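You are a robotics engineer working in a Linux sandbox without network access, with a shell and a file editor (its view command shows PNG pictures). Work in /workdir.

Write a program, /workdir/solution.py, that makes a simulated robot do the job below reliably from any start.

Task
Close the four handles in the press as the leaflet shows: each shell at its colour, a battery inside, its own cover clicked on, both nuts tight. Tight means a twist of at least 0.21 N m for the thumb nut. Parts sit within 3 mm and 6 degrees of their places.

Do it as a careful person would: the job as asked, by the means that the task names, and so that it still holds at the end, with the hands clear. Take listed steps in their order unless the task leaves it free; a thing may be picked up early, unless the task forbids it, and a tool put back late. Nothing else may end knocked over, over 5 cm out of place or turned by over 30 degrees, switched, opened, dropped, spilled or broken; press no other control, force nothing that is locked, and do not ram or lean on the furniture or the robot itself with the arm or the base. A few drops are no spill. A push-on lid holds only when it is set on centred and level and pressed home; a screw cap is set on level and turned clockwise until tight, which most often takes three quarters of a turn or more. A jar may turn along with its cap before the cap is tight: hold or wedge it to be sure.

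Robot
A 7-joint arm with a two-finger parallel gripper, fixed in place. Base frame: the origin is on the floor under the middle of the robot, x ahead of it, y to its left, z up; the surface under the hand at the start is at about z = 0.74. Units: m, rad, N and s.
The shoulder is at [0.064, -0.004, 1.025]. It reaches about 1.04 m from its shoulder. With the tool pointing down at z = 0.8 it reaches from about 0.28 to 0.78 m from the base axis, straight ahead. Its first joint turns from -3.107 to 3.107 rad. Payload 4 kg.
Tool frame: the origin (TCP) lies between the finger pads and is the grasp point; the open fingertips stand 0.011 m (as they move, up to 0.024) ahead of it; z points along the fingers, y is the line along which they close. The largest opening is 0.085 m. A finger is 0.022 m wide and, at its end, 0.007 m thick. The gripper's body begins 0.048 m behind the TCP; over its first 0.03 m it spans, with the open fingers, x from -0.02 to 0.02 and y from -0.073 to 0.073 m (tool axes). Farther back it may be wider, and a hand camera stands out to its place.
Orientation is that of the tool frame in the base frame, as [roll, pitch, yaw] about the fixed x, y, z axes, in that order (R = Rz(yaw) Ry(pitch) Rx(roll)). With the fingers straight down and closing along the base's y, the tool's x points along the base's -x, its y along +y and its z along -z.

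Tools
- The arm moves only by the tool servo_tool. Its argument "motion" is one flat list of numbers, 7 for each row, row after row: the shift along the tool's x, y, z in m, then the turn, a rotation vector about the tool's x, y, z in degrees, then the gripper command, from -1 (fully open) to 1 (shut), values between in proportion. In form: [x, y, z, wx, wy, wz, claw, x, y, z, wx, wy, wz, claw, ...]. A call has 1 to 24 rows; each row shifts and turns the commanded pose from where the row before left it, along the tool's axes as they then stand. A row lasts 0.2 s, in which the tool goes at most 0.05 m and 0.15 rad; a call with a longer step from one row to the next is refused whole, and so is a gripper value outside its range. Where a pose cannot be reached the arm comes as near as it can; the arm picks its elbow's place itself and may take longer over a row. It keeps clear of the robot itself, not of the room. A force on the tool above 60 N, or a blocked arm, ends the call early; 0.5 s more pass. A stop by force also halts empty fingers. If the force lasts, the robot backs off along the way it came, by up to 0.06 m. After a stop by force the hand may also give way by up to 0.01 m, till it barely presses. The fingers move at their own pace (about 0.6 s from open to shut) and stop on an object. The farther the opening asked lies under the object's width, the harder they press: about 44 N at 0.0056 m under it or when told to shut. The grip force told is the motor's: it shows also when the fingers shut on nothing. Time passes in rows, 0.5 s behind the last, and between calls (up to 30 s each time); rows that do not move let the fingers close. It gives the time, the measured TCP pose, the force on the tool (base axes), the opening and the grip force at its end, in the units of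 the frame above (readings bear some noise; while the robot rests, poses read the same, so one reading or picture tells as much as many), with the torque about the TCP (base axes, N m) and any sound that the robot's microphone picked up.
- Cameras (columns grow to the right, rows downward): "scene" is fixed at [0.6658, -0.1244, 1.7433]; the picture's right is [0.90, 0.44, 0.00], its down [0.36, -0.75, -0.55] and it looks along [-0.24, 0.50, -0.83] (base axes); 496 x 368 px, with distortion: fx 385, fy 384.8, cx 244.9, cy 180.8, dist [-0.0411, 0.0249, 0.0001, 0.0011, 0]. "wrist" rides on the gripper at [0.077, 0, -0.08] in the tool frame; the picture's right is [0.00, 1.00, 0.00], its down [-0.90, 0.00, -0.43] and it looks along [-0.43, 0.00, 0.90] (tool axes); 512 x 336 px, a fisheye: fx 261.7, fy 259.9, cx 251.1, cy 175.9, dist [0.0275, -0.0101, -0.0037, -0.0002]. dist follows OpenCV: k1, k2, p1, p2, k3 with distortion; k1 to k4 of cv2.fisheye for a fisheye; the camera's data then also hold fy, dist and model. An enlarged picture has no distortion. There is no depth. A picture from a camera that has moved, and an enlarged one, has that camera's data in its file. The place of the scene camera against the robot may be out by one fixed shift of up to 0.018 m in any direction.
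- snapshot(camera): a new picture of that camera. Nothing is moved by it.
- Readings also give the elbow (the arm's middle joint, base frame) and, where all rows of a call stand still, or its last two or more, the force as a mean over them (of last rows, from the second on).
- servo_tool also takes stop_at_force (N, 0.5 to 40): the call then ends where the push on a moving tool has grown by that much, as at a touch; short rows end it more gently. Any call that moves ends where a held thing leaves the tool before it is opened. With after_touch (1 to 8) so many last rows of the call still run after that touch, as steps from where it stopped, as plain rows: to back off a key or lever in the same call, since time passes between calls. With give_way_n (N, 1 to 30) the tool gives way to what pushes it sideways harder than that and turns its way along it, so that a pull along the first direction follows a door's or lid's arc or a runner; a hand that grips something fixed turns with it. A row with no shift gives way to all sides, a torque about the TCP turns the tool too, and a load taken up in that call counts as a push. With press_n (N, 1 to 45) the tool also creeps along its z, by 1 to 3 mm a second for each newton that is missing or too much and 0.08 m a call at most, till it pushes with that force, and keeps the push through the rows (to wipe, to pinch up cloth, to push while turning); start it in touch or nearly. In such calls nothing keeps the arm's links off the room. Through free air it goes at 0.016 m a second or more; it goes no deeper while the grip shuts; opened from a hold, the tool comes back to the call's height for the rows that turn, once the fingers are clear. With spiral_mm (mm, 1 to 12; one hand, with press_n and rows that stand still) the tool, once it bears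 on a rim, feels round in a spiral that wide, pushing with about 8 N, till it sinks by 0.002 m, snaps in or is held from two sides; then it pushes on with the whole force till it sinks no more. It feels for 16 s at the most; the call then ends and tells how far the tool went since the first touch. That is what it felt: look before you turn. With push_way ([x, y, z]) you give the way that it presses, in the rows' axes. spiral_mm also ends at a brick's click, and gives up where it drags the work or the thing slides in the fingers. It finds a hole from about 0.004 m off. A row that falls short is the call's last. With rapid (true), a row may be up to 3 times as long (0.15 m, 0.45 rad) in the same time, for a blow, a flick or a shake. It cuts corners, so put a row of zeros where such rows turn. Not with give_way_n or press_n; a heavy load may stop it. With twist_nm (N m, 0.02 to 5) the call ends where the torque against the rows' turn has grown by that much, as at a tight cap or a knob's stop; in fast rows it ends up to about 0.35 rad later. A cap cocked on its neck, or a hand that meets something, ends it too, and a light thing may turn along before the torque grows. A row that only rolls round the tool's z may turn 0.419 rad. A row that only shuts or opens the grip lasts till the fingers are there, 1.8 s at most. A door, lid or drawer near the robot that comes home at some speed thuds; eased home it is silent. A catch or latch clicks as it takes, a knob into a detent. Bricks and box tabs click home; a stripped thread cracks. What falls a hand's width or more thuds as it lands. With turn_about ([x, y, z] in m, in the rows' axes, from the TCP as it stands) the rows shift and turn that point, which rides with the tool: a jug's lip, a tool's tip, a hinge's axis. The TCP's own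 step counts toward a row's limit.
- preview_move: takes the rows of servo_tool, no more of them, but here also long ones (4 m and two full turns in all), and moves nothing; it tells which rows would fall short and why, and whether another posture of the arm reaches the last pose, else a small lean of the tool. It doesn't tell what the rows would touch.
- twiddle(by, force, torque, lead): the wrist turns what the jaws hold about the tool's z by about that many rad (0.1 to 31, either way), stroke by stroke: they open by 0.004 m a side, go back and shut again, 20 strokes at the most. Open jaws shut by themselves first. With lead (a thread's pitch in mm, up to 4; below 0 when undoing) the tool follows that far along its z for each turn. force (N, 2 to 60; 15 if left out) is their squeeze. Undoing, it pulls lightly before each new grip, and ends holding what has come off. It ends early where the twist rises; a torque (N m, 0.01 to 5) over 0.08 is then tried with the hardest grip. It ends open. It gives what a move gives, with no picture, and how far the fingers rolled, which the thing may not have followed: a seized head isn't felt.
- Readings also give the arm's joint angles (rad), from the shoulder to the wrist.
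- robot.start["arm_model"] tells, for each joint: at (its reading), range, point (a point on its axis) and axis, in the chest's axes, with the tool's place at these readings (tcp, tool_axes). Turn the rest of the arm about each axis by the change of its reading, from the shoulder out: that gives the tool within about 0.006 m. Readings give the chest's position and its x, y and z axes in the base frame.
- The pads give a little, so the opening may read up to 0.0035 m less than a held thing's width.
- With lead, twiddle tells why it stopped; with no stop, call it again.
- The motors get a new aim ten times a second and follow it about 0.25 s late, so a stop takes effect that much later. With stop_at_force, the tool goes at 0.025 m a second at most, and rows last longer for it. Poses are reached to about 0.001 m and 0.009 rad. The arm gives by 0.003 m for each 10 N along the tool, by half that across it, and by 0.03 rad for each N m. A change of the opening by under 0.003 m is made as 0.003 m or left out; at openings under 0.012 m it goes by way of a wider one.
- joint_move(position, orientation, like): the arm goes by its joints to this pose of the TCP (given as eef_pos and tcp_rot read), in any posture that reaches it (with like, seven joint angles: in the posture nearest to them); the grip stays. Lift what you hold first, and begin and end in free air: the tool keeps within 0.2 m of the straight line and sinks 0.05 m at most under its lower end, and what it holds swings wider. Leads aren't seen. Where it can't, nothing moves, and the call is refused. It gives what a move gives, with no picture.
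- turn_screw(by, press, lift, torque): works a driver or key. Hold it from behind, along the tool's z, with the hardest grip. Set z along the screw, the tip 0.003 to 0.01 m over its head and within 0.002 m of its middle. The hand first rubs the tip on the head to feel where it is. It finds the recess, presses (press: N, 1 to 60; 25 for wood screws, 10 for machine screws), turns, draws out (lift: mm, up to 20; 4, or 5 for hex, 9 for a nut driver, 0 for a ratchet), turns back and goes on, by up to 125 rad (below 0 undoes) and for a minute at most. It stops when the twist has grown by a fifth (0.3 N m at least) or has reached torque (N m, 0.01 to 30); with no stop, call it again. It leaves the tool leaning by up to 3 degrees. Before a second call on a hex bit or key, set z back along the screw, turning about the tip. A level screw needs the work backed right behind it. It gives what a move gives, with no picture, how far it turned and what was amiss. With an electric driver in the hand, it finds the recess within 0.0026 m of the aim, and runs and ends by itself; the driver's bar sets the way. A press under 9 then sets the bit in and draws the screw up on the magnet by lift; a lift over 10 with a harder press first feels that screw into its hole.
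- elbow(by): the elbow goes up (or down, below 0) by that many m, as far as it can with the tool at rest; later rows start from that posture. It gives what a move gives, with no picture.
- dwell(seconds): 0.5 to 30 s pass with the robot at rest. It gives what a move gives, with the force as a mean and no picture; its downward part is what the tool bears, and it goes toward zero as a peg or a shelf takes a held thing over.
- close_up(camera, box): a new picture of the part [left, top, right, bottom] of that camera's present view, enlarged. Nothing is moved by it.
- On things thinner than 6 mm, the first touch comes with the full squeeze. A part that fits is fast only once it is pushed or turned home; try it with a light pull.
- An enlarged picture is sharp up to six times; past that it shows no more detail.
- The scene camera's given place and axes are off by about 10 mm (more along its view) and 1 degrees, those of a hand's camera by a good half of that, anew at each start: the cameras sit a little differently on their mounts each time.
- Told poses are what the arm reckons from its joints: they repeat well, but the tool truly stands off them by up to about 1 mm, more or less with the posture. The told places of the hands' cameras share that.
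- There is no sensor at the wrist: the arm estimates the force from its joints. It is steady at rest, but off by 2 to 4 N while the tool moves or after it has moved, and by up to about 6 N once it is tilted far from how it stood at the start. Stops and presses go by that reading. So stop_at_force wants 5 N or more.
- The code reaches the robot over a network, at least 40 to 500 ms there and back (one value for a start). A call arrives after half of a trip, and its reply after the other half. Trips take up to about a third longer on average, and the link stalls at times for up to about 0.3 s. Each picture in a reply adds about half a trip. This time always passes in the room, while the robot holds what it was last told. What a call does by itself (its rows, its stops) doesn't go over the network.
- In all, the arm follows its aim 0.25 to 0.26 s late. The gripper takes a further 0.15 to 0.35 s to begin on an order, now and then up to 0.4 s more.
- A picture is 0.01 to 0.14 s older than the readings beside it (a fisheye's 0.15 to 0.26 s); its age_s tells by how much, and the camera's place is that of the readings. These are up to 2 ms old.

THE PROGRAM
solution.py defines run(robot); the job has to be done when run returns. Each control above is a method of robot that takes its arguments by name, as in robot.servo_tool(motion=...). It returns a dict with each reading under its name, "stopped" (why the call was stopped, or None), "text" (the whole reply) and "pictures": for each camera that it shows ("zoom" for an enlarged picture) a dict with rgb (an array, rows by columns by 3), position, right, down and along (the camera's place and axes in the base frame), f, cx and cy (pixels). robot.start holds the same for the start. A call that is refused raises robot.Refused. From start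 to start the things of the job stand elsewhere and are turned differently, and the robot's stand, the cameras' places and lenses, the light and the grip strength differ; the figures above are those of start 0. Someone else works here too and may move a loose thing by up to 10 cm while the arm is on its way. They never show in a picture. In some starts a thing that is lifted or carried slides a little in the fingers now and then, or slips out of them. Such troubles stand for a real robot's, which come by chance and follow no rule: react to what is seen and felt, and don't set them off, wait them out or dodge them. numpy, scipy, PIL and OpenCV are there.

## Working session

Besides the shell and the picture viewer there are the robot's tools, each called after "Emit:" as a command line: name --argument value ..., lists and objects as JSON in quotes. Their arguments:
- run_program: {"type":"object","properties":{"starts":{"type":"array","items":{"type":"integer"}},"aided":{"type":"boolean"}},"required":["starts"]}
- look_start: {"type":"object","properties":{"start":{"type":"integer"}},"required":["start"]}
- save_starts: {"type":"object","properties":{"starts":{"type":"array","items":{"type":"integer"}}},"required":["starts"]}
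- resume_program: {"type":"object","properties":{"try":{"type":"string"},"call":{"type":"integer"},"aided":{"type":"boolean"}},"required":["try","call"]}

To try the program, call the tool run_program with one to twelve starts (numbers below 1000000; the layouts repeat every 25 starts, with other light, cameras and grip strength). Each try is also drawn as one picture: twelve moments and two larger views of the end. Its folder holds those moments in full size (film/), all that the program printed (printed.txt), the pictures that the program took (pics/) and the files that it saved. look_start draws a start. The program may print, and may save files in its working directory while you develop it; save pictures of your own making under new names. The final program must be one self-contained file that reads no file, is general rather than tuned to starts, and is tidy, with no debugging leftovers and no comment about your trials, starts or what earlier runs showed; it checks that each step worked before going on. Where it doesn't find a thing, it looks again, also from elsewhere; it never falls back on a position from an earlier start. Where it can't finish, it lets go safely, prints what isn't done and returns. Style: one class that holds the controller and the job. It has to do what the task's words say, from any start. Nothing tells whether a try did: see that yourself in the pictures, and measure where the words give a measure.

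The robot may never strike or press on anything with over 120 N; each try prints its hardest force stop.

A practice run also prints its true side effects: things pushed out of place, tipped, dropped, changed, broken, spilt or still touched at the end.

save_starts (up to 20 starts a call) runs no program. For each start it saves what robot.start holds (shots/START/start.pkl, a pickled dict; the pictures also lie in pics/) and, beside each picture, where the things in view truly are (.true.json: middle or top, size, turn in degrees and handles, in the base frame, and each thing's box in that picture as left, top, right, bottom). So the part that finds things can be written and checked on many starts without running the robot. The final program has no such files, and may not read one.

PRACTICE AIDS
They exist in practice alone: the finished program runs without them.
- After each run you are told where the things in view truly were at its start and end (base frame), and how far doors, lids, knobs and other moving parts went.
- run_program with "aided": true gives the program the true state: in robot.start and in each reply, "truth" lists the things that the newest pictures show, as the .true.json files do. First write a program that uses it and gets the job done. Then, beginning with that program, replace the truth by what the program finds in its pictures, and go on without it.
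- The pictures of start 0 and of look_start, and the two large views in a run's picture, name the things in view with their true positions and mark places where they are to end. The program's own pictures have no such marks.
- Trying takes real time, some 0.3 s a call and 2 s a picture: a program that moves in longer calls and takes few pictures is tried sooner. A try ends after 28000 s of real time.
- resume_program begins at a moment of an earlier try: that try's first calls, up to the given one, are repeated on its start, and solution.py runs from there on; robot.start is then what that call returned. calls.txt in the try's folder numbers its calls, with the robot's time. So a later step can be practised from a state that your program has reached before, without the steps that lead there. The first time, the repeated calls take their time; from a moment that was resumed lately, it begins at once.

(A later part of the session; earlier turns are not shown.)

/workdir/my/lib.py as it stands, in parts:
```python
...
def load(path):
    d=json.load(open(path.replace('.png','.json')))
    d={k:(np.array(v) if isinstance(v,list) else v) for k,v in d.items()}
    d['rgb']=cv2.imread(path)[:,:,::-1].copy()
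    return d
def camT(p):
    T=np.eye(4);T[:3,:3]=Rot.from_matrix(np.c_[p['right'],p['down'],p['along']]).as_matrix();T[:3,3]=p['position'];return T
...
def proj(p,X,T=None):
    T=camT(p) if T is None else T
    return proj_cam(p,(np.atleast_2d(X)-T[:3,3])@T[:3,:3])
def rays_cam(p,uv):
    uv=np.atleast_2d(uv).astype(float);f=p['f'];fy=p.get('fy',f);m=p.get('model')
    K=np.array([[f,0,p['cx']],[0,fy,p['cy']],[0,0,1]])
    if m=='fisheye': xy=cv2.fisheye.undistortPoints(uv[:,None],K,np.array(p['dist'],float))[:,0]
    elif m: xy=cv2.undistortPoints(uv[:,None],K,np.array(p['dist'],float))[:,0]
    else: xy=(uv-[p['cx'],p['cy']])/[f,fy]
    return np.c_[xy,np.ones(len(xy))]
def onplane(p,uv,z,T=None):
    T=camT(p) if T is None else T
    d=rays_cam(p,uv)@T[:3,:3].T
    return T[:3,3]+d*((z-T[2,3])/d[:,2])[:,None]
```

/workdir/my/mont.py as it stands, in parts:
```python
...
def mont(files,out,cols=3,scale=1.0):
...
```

Emit:
run_program --starts '[2]'

```text
start 2: the program ran to its end; ended at 46 s after 55 calls; force stops 0; side effects: none; picture: runs/005_start2/film.png
truly, at the start (base frame, m): pink handle shell middle [0.659, 0.219, 0.754], turned 84.0 degrees; battery pack middle [0.449, -0.097, 0.752], turned 90.0 degrees; green handle shell middle [0.458, 0.271, 0.754], turned -96.0 degrees; battery pack middle [0.447, 0.095, 0.752], turned 54.0 degrees; yellow handle shell middle [0.578, 0.391, 0.754], turned 109.0 degrees; battery pack middle [0.43, 0.016, 0.752], turned -75.0 degrees; blue handle shell middle [0.371, 0.41, 0.754], turned -171.0 degrees; battery pack middle [0.383, -0.401, 0.752], turned 147.0 degrees; clamp bar middle [0.357, 0.012, 0.748], turned 97.0 degrees; pink handle cover middle [0.467, -0.306, 0.756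], turned 2.0 degrees; green handle cover middle [0.611, -0.302, 0.756], turned 2.0 degrees; yellow handle cover middle [0.465, -0.23, 0.756], turned 2.0 degrees; blue handle cover middle [0.609, -0.226, 0.756], turned 2.0 degrees; thumb nut middle [0.499, 0.445, 0.748], turned 176.0 degrees; thumb nut middle [0.532, -0.425, 0.748], turned 78.0 degrees; cover rest middle [0.539, -0.266, 0.746], turned -88.0 degrees
truly, at the end (base frame, m): pink handle shell middle [0.659, 0.219, 0.754], turned 84.0 degrees; battery pack middle [0.449, -0.097, 0.752], turned 90.0 degrees; green handle shell middle [0.458, 0.271, 0.754], turned -96.0 degrees; battery pack middle [0.447, 0.095, 0.752], turned 54.0 degrees; yellow handle shell middle [0.578, 0.391, 0.754], turned 109.0 degrees; battery pack middle [0.43, 0.016, 0.752], turned -75.0 degrees; blue handle shell middle [0.371, 0.41, 0.754], turned -171.0 degrees; battery pack middle [0.383, -0.401, 0.752], turned 147.0 degrees; clamp bar middle [0.357, 0.012, 0.748], turned 97.0 degrees; pink handle cover middle [0.467, -0.306, 0.756], turned 2.0 degrees; green handle cover middle [0.611, -0.302, 0.756], turned 2.0 degrees; yellow handle cover middle [0.465, -0.23, 0.756], turned 2.0 degrees; blue handle cover middle [0.609, -0.226, 0.756], turned 2.0 degrees; thumb nut middle [0.499, 0.445, 0.748], turned 176.0 degrees; thumb nut middle [0.532, -0.425, 0.748], turned 78.0 degrees; cover rest middle [0.539, -0.266, 0.746], turned -88.0 degrees
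go [0.4923 0.271  0.86  ] err mm [-0.3777 -0.6    -0.4793] deg [-0.1863  0.0959 -0.1187] None 2.8 [-0.7, -0.6, 0.4] []
go [0.4447 0.271  0.8646] err mm [0.4  0.   0.47] deg [0.3777 0.1147 0.023 ] None 4.8 [-1.0, -0.3, 0.7] []
go [0.3996 0.271  0.8487] err mm [-0.4145 -0.5     0.0623] deg [-0.1863 -0.0959  0.1187] None 6.8 [-0.2, 0.2, 0.5] []
go [0.4616 0.3051 0.86  ] err mm [ 0.117  -0.19   -0.3793] deg [-0.0293  0.0863 -0.1236] None 10.5 [0.2, -0.7, -0.1] []
go [0.4566 0.2578 0.8646] err mm [-0.3098  0.3271  0.17  ] deg [-0.1471 -0.3069  0.1445] None 12.5 [-0.6, 0.5, 1.1] []
go [0.4519 0.2129 0.8487] err mm [0.503  1.0657 0.0623] deg [0.245  0.318  0.0752] None 14.5 [-2.0, 0.1, 0.7] []
go [0.4334 0.2503 0.8607] err mm [-0.0832 -1.044  -0.855 ] deg [-0.0094 -0.5667  0.0167] None 17.0 [0.9, -0.2, 0.7] []
go [0.5288 0.4622 0.845 ] err mm [-19.4554 -41.5793   2.7219] deg [ 3.9441 -5.6738  1.8216] None 20.2 [-1.2, -0.6, 1.2] []
go [0.4689 0.4276 0.8448] err mm [ 0.5775  0.0653 -0.0428] deg [0.283  0.3498 0.3981] None 22.9 [-0.2, 0.9, -0.2] []
go [0.3903 0.0161 0.952 ] err mm [-1.5997  0.5113  2.2097] deg [-0.2528 -0.3376 -0.357 ] None 26.1 [0.0, 0.5, 1.4] []
go [0.3281 0.1709 0.8576] err mm [-0.9671 -0.2032 -0.    ] deg [-0.0976  0.0457  0.0814] None 28.5 [0.0, -1.4, 0.0] []
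go [ 0.4834 -0.097   0.855 ] err mm [ 0.4414  0.3    -0.8781] deg [-0.031   0.3247  0.1057] None 31.1 [-0.8, -0.4, -0.1] []
go [ 0.4061 -0.097   0.8515] err mm [-0.1355  0.4     0.2451] deg [ 0.193  -0.2829 -0.0204] None 33.6 [0.6, 0.4, 0.6] []
go [ 0.4993 -0.2288  0.861 ] err mm [-0.2569  0.0037 -0.4793] deg [-0.1951  0.2611 -0.1024] None 36.1 [-1.9, -0.2, 0.6] []
go [ 0.4517 -0.2305  0.8656] err mm [-0.1081 -0.0358  0.47  ] deg [-0.2017 -0.1217 -0.0182] None 38.2 [0.8, -0.7, -0.2] []
go [ 0.3987 -0.2323  0.8443] err mm [ 0.4927 -0.785   0.0076] deg [0.2742 0.1013 0.1993] None 40.4 [0.6, 1.0, 1.1] []
go [ 0.4662 -0.2643  0.861 ] err mm [-2.0963  1.4569 -0.8793] deg [-1.416  -1.4839  2.7714] None 44.2 [-1.1, 0.0, 0.3] []
go [ 0.463  -0.1717  0.8497] err mm [ -0.2624 -31.05     3.5623] deg [16.8111  0.2924  1.3526] None 46.2 [-0.2, -1.5, 0.7] []
```

```bash
cd /workdir; cp runs/005_start2/ex2.pkl my/; python3 - <<'EOF'
import sys;sys.path.insert(0,'my')
from lib import *; from mont import mont
L=pickle.load(open('my/ex2.pkl','rb'))
ims=[np.ascontiguousarray(p['rgb'][:,:,::-1]) for e in L for p in e['pics'][1:]]
mont(ims[:9],'my/m.png',3,1.2); mont(ims[9:],'my/m2.png',4,0.9)
for e in L: print(e['tag'],e['read']['joint angles'])
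EOF
```

```text
shell [0.904, 1.201, 1.267, 1.096, -1.051, 1.923, -3.023]
shell [1.36, 1.07, 1.504, 1.723, -1.089, 1.445, -2.827]
shell [1.813, 1.171, 1.674, 2.196, -1.367, 1.014, -2.702]
shell [1.311, 1.176, 1.281, 1.213, -0.682, 1.592, -1.88]
shell [1.278, 0.895, 1.251, 1.714, -0.902, 1.227, -1.468]
shell [0.904, 0.737, 1.044, 2.04, -1.265, 1.15, -0.826]
shell [1.408, 0.853, 1.374, 1.995, -1.119, 1.066, -1.99]
nut [0.929, 1.363, 1.45, 0.452, -1.354, 2.021, -3.056]
nut [1.529, 1.255, 1.578, 1.583, -1.405, 1.363, -2.541]
bar [0.859, 0.997, 1.616, 1.682, -0.637, 1.792, -2.162]
barend [1.513, 1.119, 1.81, 2.225, -1.068, 1.475, -2.274]
bat [0.424, 1.232, 1.445, 1.393, -0.857, 1.772, -2.176]
bat [0.606, 0.777, 1.543, 2.435, -1.412, 1.049, -1.283]
cover [0.119, 1.227, 1.36, 1.154, -0.791, 1.751, -2.094]
cover [0.232, 0.969, 1.414, 1.78, -0.998, 1.321, -1.681]
cover [-0.175, 0.651, 1.049, 2.327, -1.522, 1.009, -0.777]
cover [-0.15, 1.307, 1.595, 1.396, -1.307, 2.051, -3.065]
cover [0.281, 1.658, 2.192, 1.88, -1.48, 2.047, -3.061]
```

View /workdir/my/m.png

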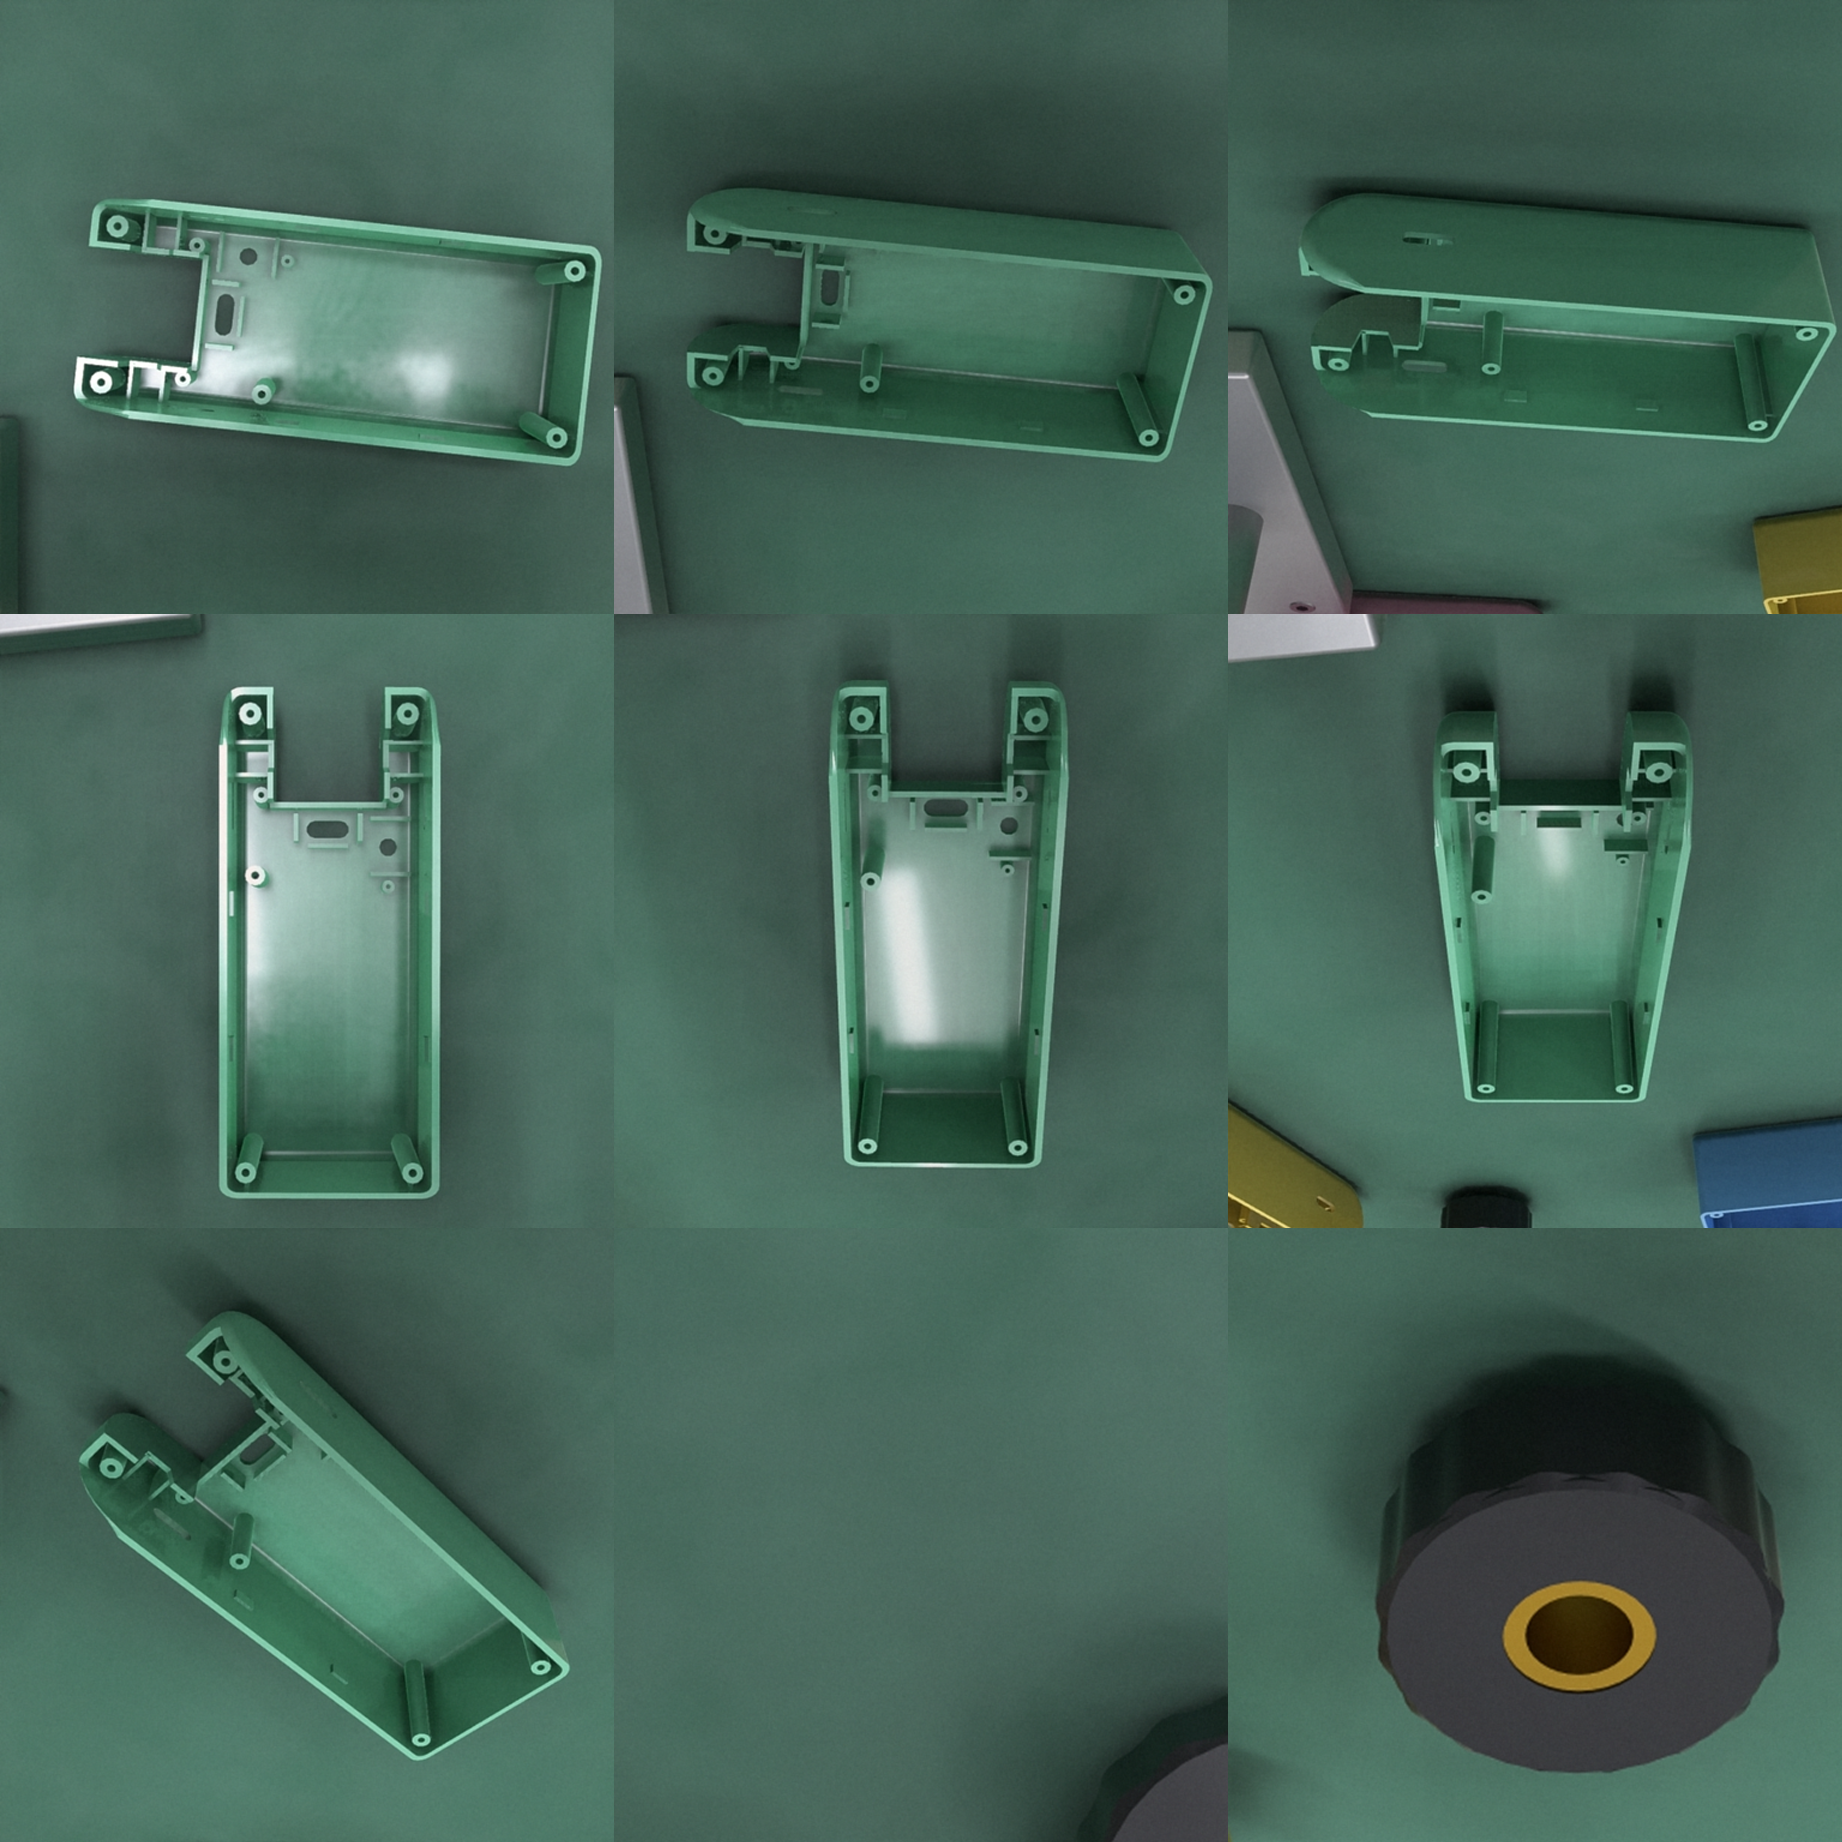

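View /workdir/my/m2.png

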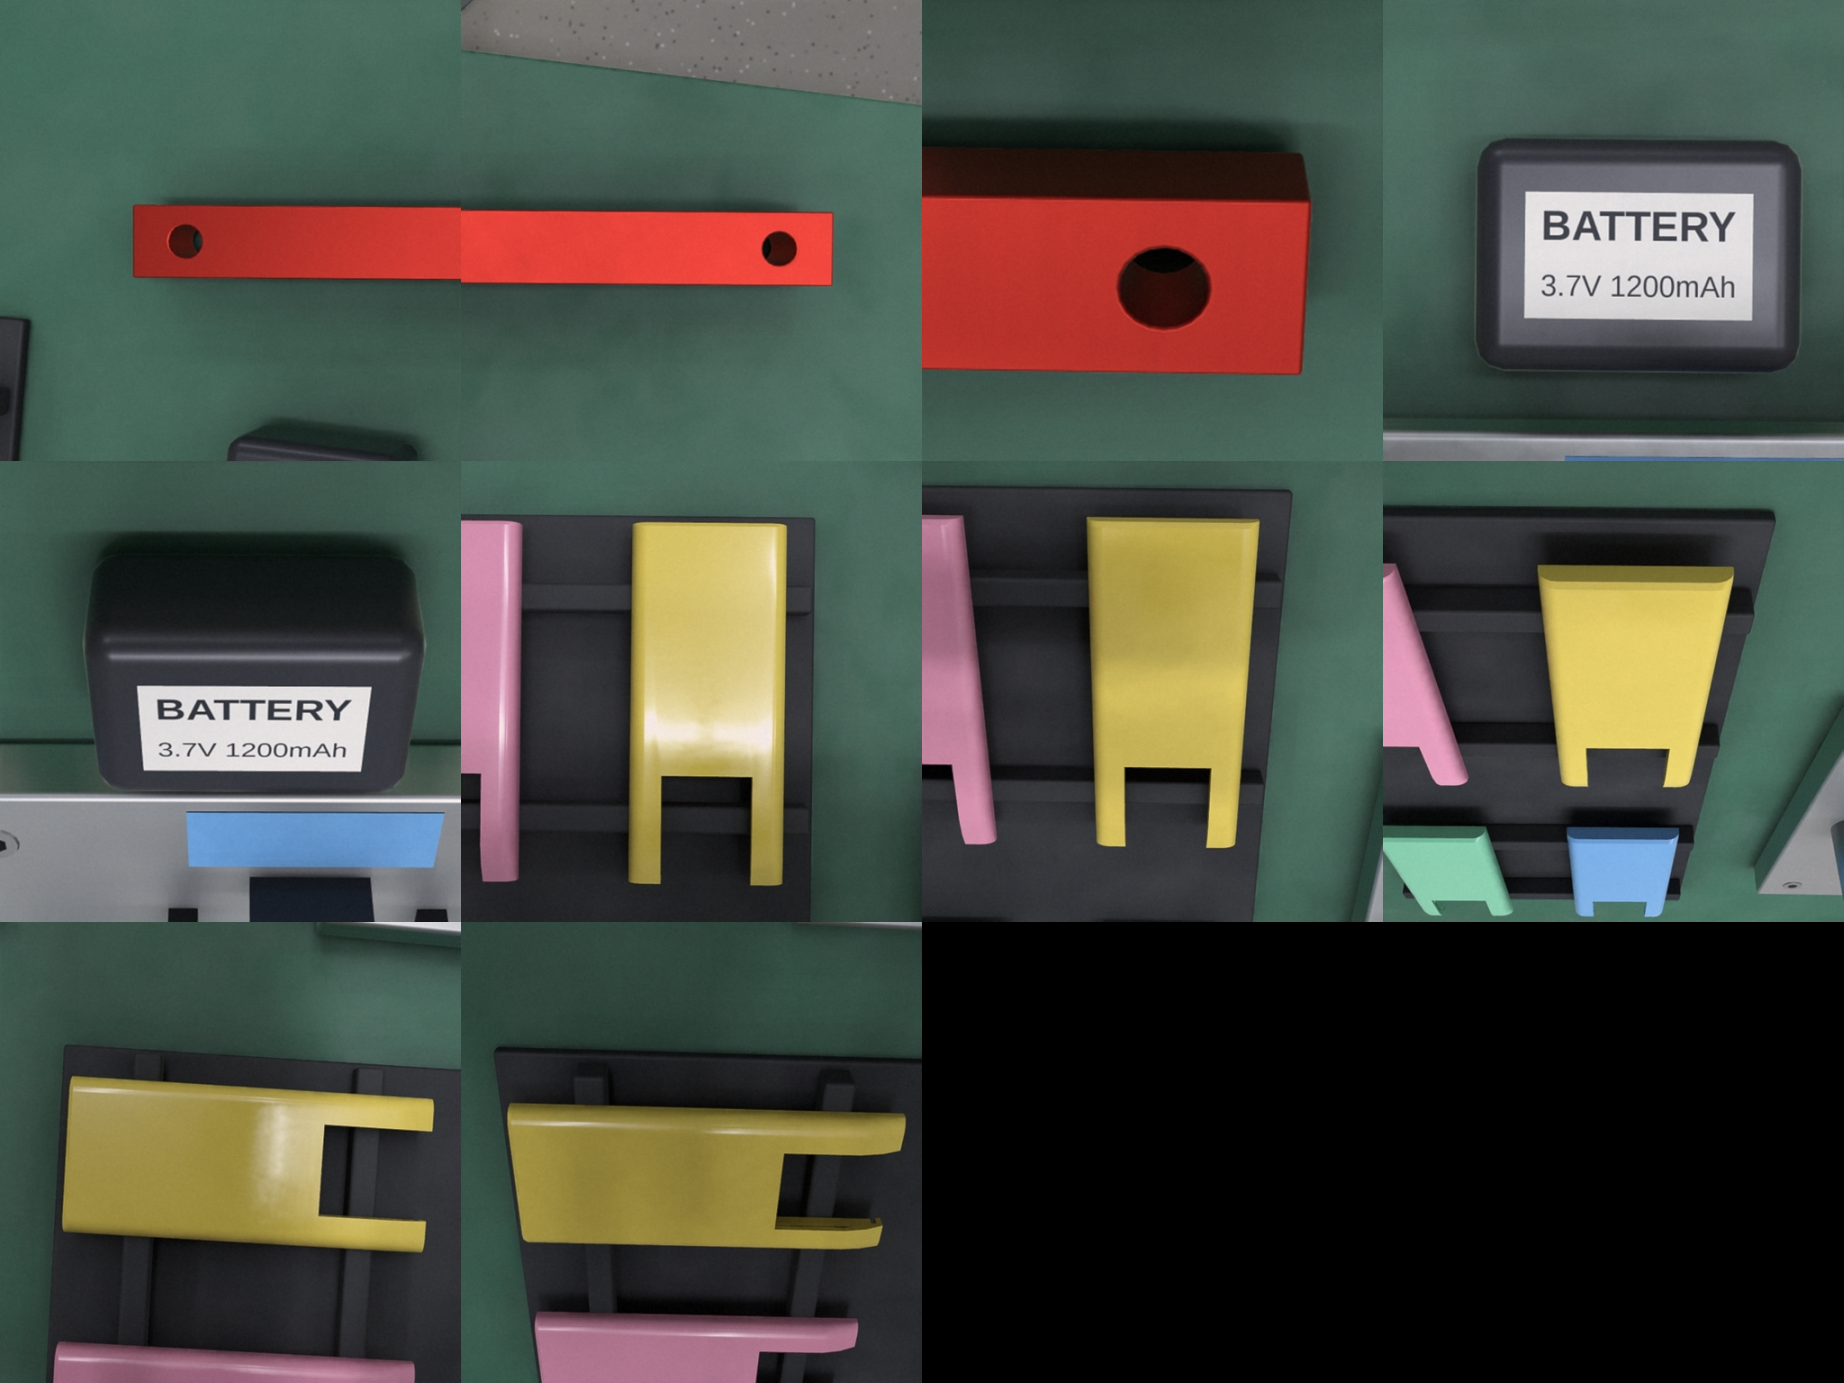

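```bash
cd /workdir; python3 - <<'EOF'
import json,numpy as np,cv2,pickle
S=900
tiles=[]
for i in range(12):
    th={}
    for c in ('scene','wrist'):
        for t in json.load(open(f'shots/{i}/pics/000_{c}.true.json'))['things']:
            th[(t['name'],tuple(t['centre']))]=t
    im=np.full((500,500,3),255,np.uint8)
    P=lambda x,y:(int(375-y*400),int(450-x*400))
    for r in (0.73,0.8,0.3): cv2.circle(im,P(0.06,0),int(r*400),(200,200,200))
    out=[]
    for t in th.values():
        x,y,_=t['centre'];r=np.hypot(x-0.06,y);az=np.degrees(np.arctan2(y,x-0.06))
        rel=(t['yaw']-az+180)%360-180
        if r>0.69 or r<0.33: out.append(f"{t['name'].replace('handle ','')} r={r:.3f} rel={rel:.0f}")
        a=np.radians(t['yaw']);R=np.array([[np.cos(a),-np.sin(a)],[np.sin(a),np.cos(a)]])
        pts=[P(*(np.array([x,y])+R@(np.array(s)*t['size'][:2]/2))) for s in ((1,1),(1,-1),(-1,-1),(-1,1))]
        col={'pink':(200,100,255),'gree':(0,180,0),'yell':(0,200,220),'blue':(255,100,0),'clam':(0,0,255)}.get(t['name'][:4],(0,0,0))
        cv2.polylines(im,[np.array(pts)],True,col); 
        if 'shell' in t['name']: cv2.line(im,P(x,y),P(*(np.array([x,y])+R@[0.05,0])),col)
        if t['name'] not in('battery pack','clamp bar','thumb nut','cover rest') and 'handle' not in t['name']: print(t)
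    cv2.putText(im,str(i),(5,20),0,0.7,(0,0,0)); tiles.append(im)
    print(i,out)
cv2.imwrite('my/m.png',np.vstack([np.hstack(tiles[r*4:r*4+4]) for r in range(3)]))
EOF
```

```text
0 ['pink shell r=0.828 rel=36', 'yellow shell r=0.850 rel=26', 'thumb nut r=0.750 rel=142', 'thumb nut r=0.859 rel=-15']
1 ['yellow shell r=0.760 rel=-13', 'thumb nut r=0.767 rel=125']
2 ['clamp bar r=0.297 rel=95']
3 ['green cover r=0.754 rel=24', 'blue cover r=0.725 rel=19', 'thumb nut r=0.801 rel=-32', 'thumb nut r=0.814 rel=7']
4 ['pink shell r=0.713 rel=-40', 'yellow shell r=0.738 rel=-170', 'thumb nut r=0.759 rel=141']
5 ['thumb nut r=0.709 rel=-104']
{'name': 'leaflet', 'centre': [0.586, 0.536, 0.873], 'size': [0.42, 0.193, 0.265], 'yaw': -34.0, 'tilt': 0, 'foot_top_z': [0.74, 1.005], 'box': [238, 168, 541, 423]}
6 ['clamp bar r=0.318 rel=-69', 'thumb nut r=0.732 rel=112', 'thumb nut r=0.746 rel=-59', 'leaflet r=0.751 rel=-80']
7 ['yellow shell r=0.780 rel=120', 'battery pack r=0.311 rel=30']
8 ['yellow shell r=0.779 rel=68', 'thumb nut r=0.777 rel=49']
9 ['yellow shell r=0.846 rel=129', 'blue shell r=0.697 rel=-61', 'thumb nut r=0.866 rel=-68', 'thumb nut r=0.698 rel=-166']
10 ['yellow shell r=0.798 rel=-124', 'green cover r=0.730 rel=30', 'blue cover r=0.695 rel=25', 'thumb nut r=0.788 rel=70']
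11 ['green cover r=0.697 rel=28', 'thumb nut r=0.696 rel=-141']
```

View /workdir/my/m.png

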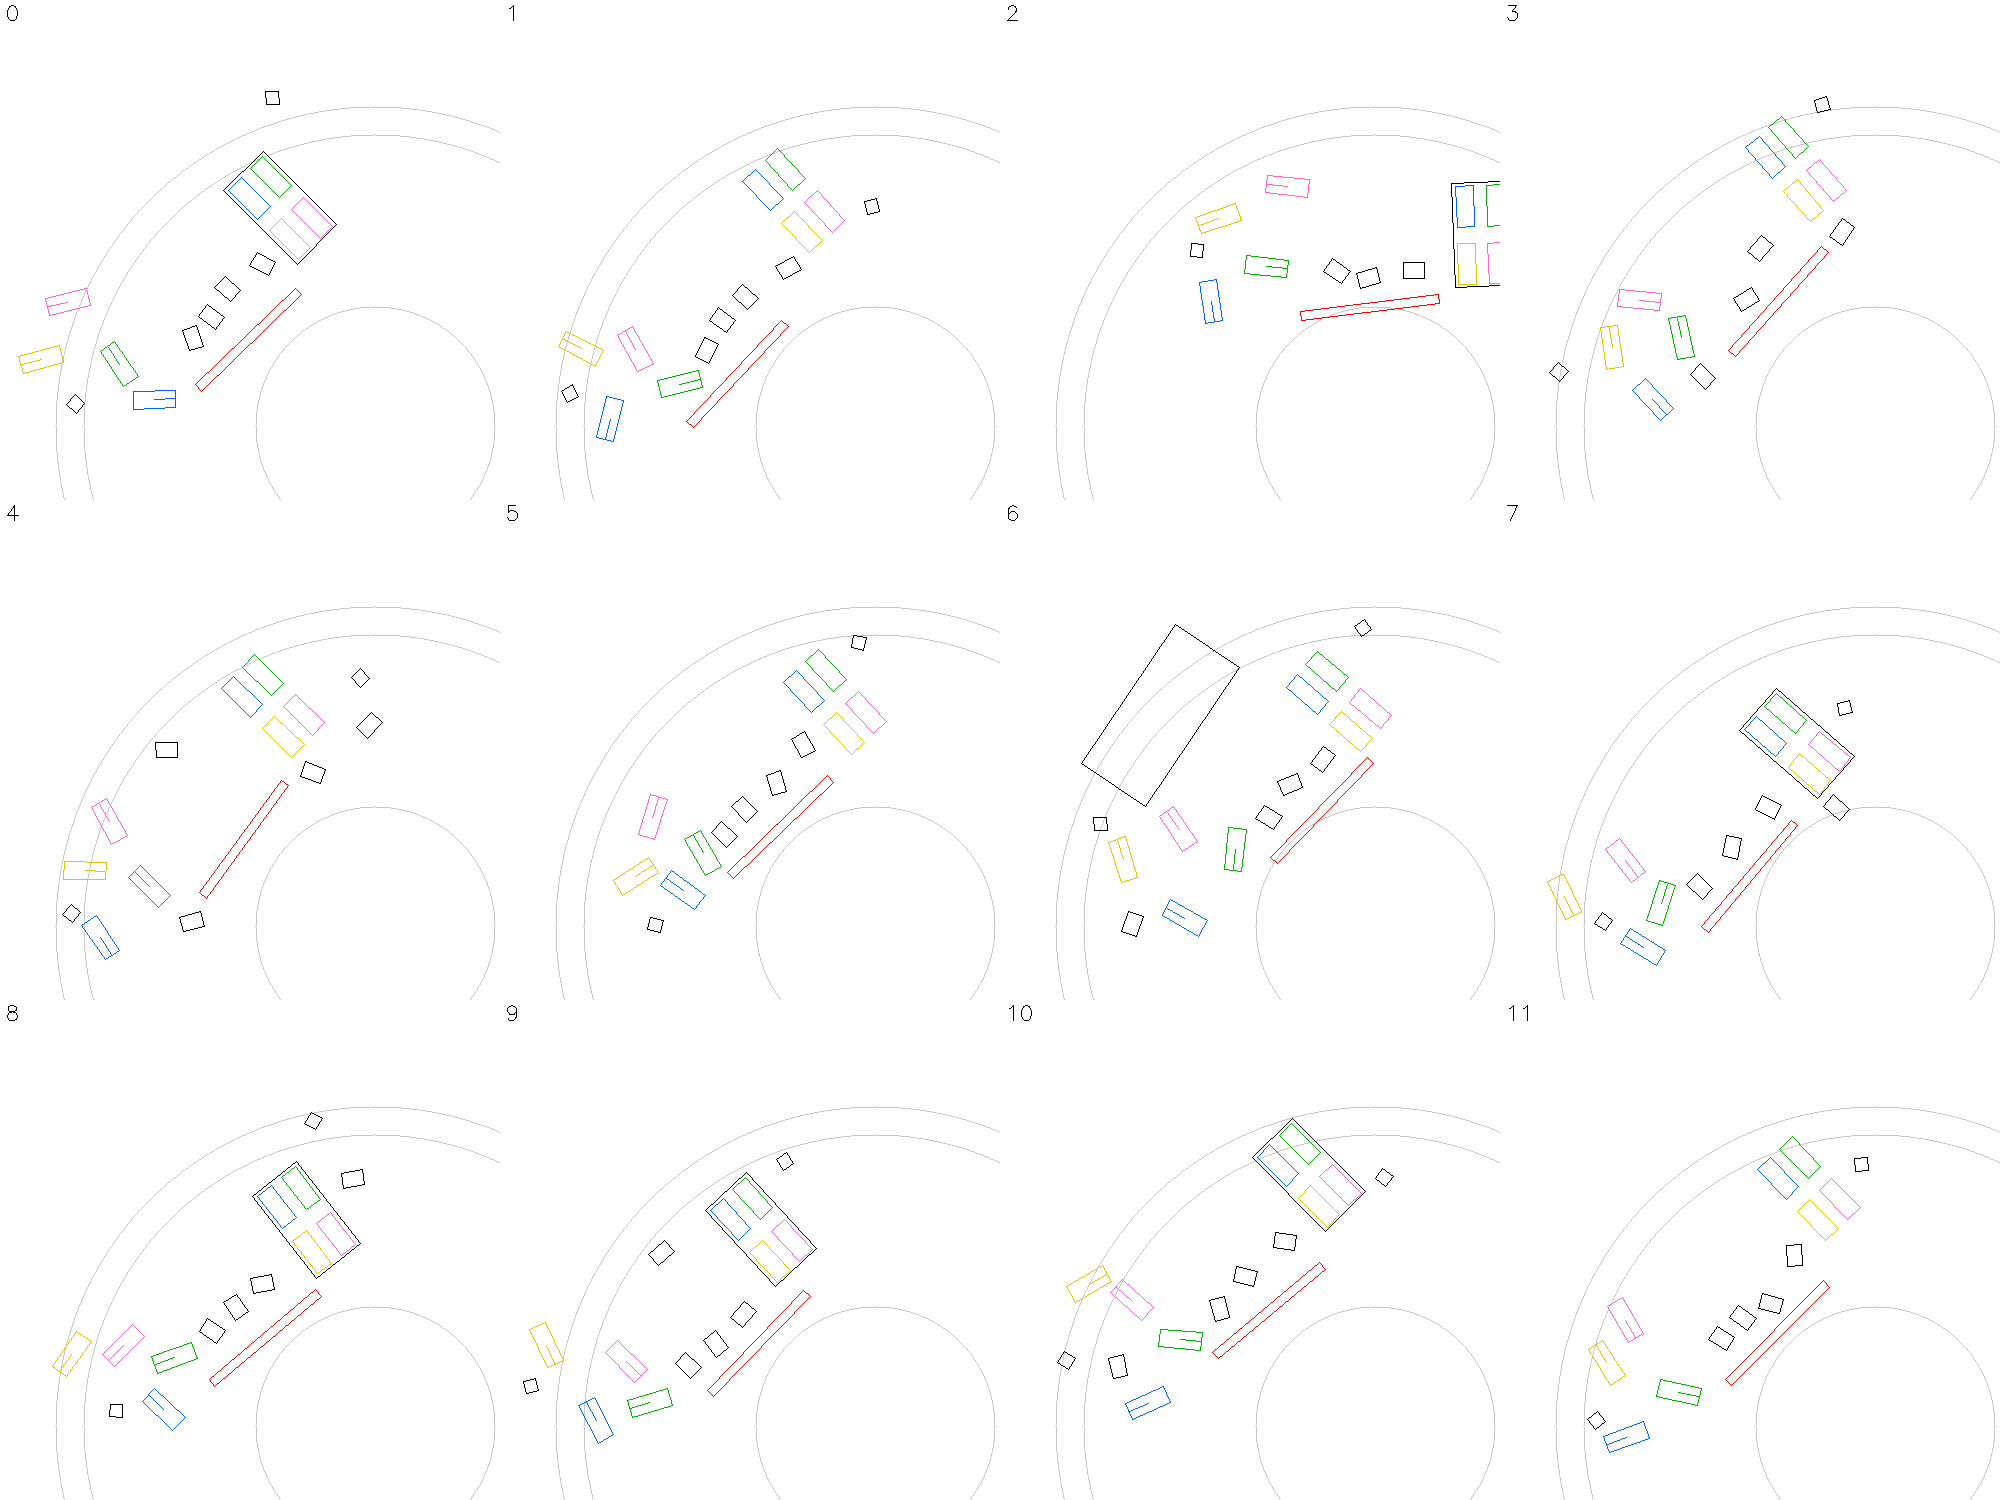

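```bash
cd /workdir; cat >> my/lib.py <<'EOF'
def se3(v):
    T=np.eye(4);T[:3,:3]=Rot.from_rotvec(v[3:6]).as_matrix();T[:3,3]=v[:3];return T
def planar(x,y,z,a): return se3([x,y,z,0,0,a])
def app(T,X): return np.asarray(X)@T[:3,:3].T+T[:3,3]
def ortho(p,Tc,To,xr,yr,z,res,grid=None):
    xs=np.arange(xr[0],xr[1],res);ys=np.arange(yr[0],yr[1],res)
    Y,X=np.meshgrid(ys,xs)
    uv=proj(p,app(To,np.c_[X.ravel(),Y.ravel(),np.full(X.size,z)]),Tc).astype(np.float32)
    im=cv2.remap(np.ascontiguousarray(p['rgb'][:,:,::-1]),uv[:,0].reshape(X.shape),uv[:,1].reshape(X.shape),cv2.INTER_CUBIC)
    if grid:
        for x in np.arange(np.ceil(xr[0]/grid),xr[1]/grid)*grid:
            r=int(round((x-xr[0])/res)); im[r,::4]=(0,0,255); cv2.putText(im,'%g'%round(x*1e3,1),(0,r-1),0,0.35,(0,255,255))
        for y in np.arange(np.ceil(yr[0]/grid),yr[1]/grid)*grid:
            r=int(round((y-yr[0])/res)); im[::4,min(r,im.shape[1]-1)]=(0,0,255); cv2.putText(im,'%g'%round(y*1e3,1),(r+1,10),0,0.35,(0,255,255))
    return im
EOF
cat > my/ba0.py <<'EOF'
import sys;sys.path.insert(0,'my')
from lib import *
from scipy.optimize import least_squares
L=pickle.load(open('my/ex1.pkl','rb'))
views=[p for e in L for p in e['pics'][1:]]
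grp=[i for i,e in enumerate(L) for p in e['pics'][1:]]
sift=cv2.SIFT_create(800,contrastThreshold=0.03)
F=[sift.detectAndCompute(cv2.cvtColor(p['rgb'],cv2.COLOR_RGB2GRAY),None) for p in views]
M=[]
bf=cv2.BFMatcher()
for i in range(len(views)):
    for j in range(i):
        if grp[i]==grp[j] or F[i][1] is None or F[j][1] is None or len(F[j][1])<2: continue
        m=[a for a,b in bf.knnMatch(F[i][1],F[j][1],k=2) if a.distance<0.7*b.distance]
        if len(m)<5: continue
        a=np.array([F[i][0][x.queryIdx].pt for x in m])-0.25;b=np.array([F[j][0][x.trainIdx].pt for x in m])-0.25
        A=onplane(views[i],a,0.764);B=onplane(views[j],b,0.764)
        k=np.linalg.norm(A-B,axis=1)<0.025
        if k.sum(): M.append((i,j,rays_cam(views[i],a[k]),rays_cam(views[j],b[k])))
T=[camT(p) for p in views]
def res(v,pts=False):
    D=se3(v);o=[];P=[]
    for i,j,a,b in M:
        Ti,Tj=T[i]@D,T[j]@D
        a=a@Ti[:3,:3].T;b=b@Tj[:3,:3].T;n=np.cross(a,b);nn=np.linalg.norm(n,axis=1)[:,None]
        o.append((n/nn)@(Tj[:3,3]-Ti[:3,3]))
        s=np.sum(np.cross(Tj[:3,3]-Ti[:3,3],b)*n,1)/nn[:,0]**2;P.append(Ti[:3,3]+a*s[:,None])
    return np.vstack(P) if pts else np.concatenate(o)*1e3
v=np.zeros(6)
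for fs in (2,0.5,0.2):
    r=least_squares(res,v,loss='cauchy',f_scale=fs,x_scale=0.01);v=r.x
    print(v*1e3,len(r.fun),np.median(abs(r.fun)))
P=res(v,True);print(np.histogram(P[:,2],np.arange(0.745,0.772,0.001)))
np.save('my/D2.npy',v)
p=L[1]['pics'][0]
cv2.imwrite('my/m.png',np.vstack([ortho(L[k]['pics'][0],camT(L[k]['pics'][0])@se3(v),planar(0.565,0.03,0.74,0),(-0.1,0.1),(-0.2,0.2),0.012,0.00022,0.01) for k in (1,)]))
EOF
python3 my/ba0.py
```

```text
[-2.9333 -3.8602 10.6223  1.1417 -7.5224 -6.1817] 3691 0.24301189678392526
[-2.9195 -3.9828 10.5559  0.9046 -7.6855 -6.3729] 3691 0.23919441658411802
[-2.8606 -4.0057 10.4794  0.9015 -8.0526 -6.708 ] 3691 0.23934761426437298
(array([  12,   13,   15,   35,   30,   44,   64,   87,  133,  153,   69,   52,   30,   20,   33,   40,   81,  307, 1249,  392,  113,   33,   14,   20,   16,
         15,   14]), array([0.745, 0.746, 0.747, 0.748, 0.749, 0.75 , 0.751, 0.752, 0.753, 0.754, 0.755, 0.756, 0.757, 0.758, 0.759, 0.76 , 0.761, 0.762, 0.763, 0.764, 0.765,
       0.766, 0.767, 0.768, 0.769, 0.77 , 0.771, 0.772]))
```

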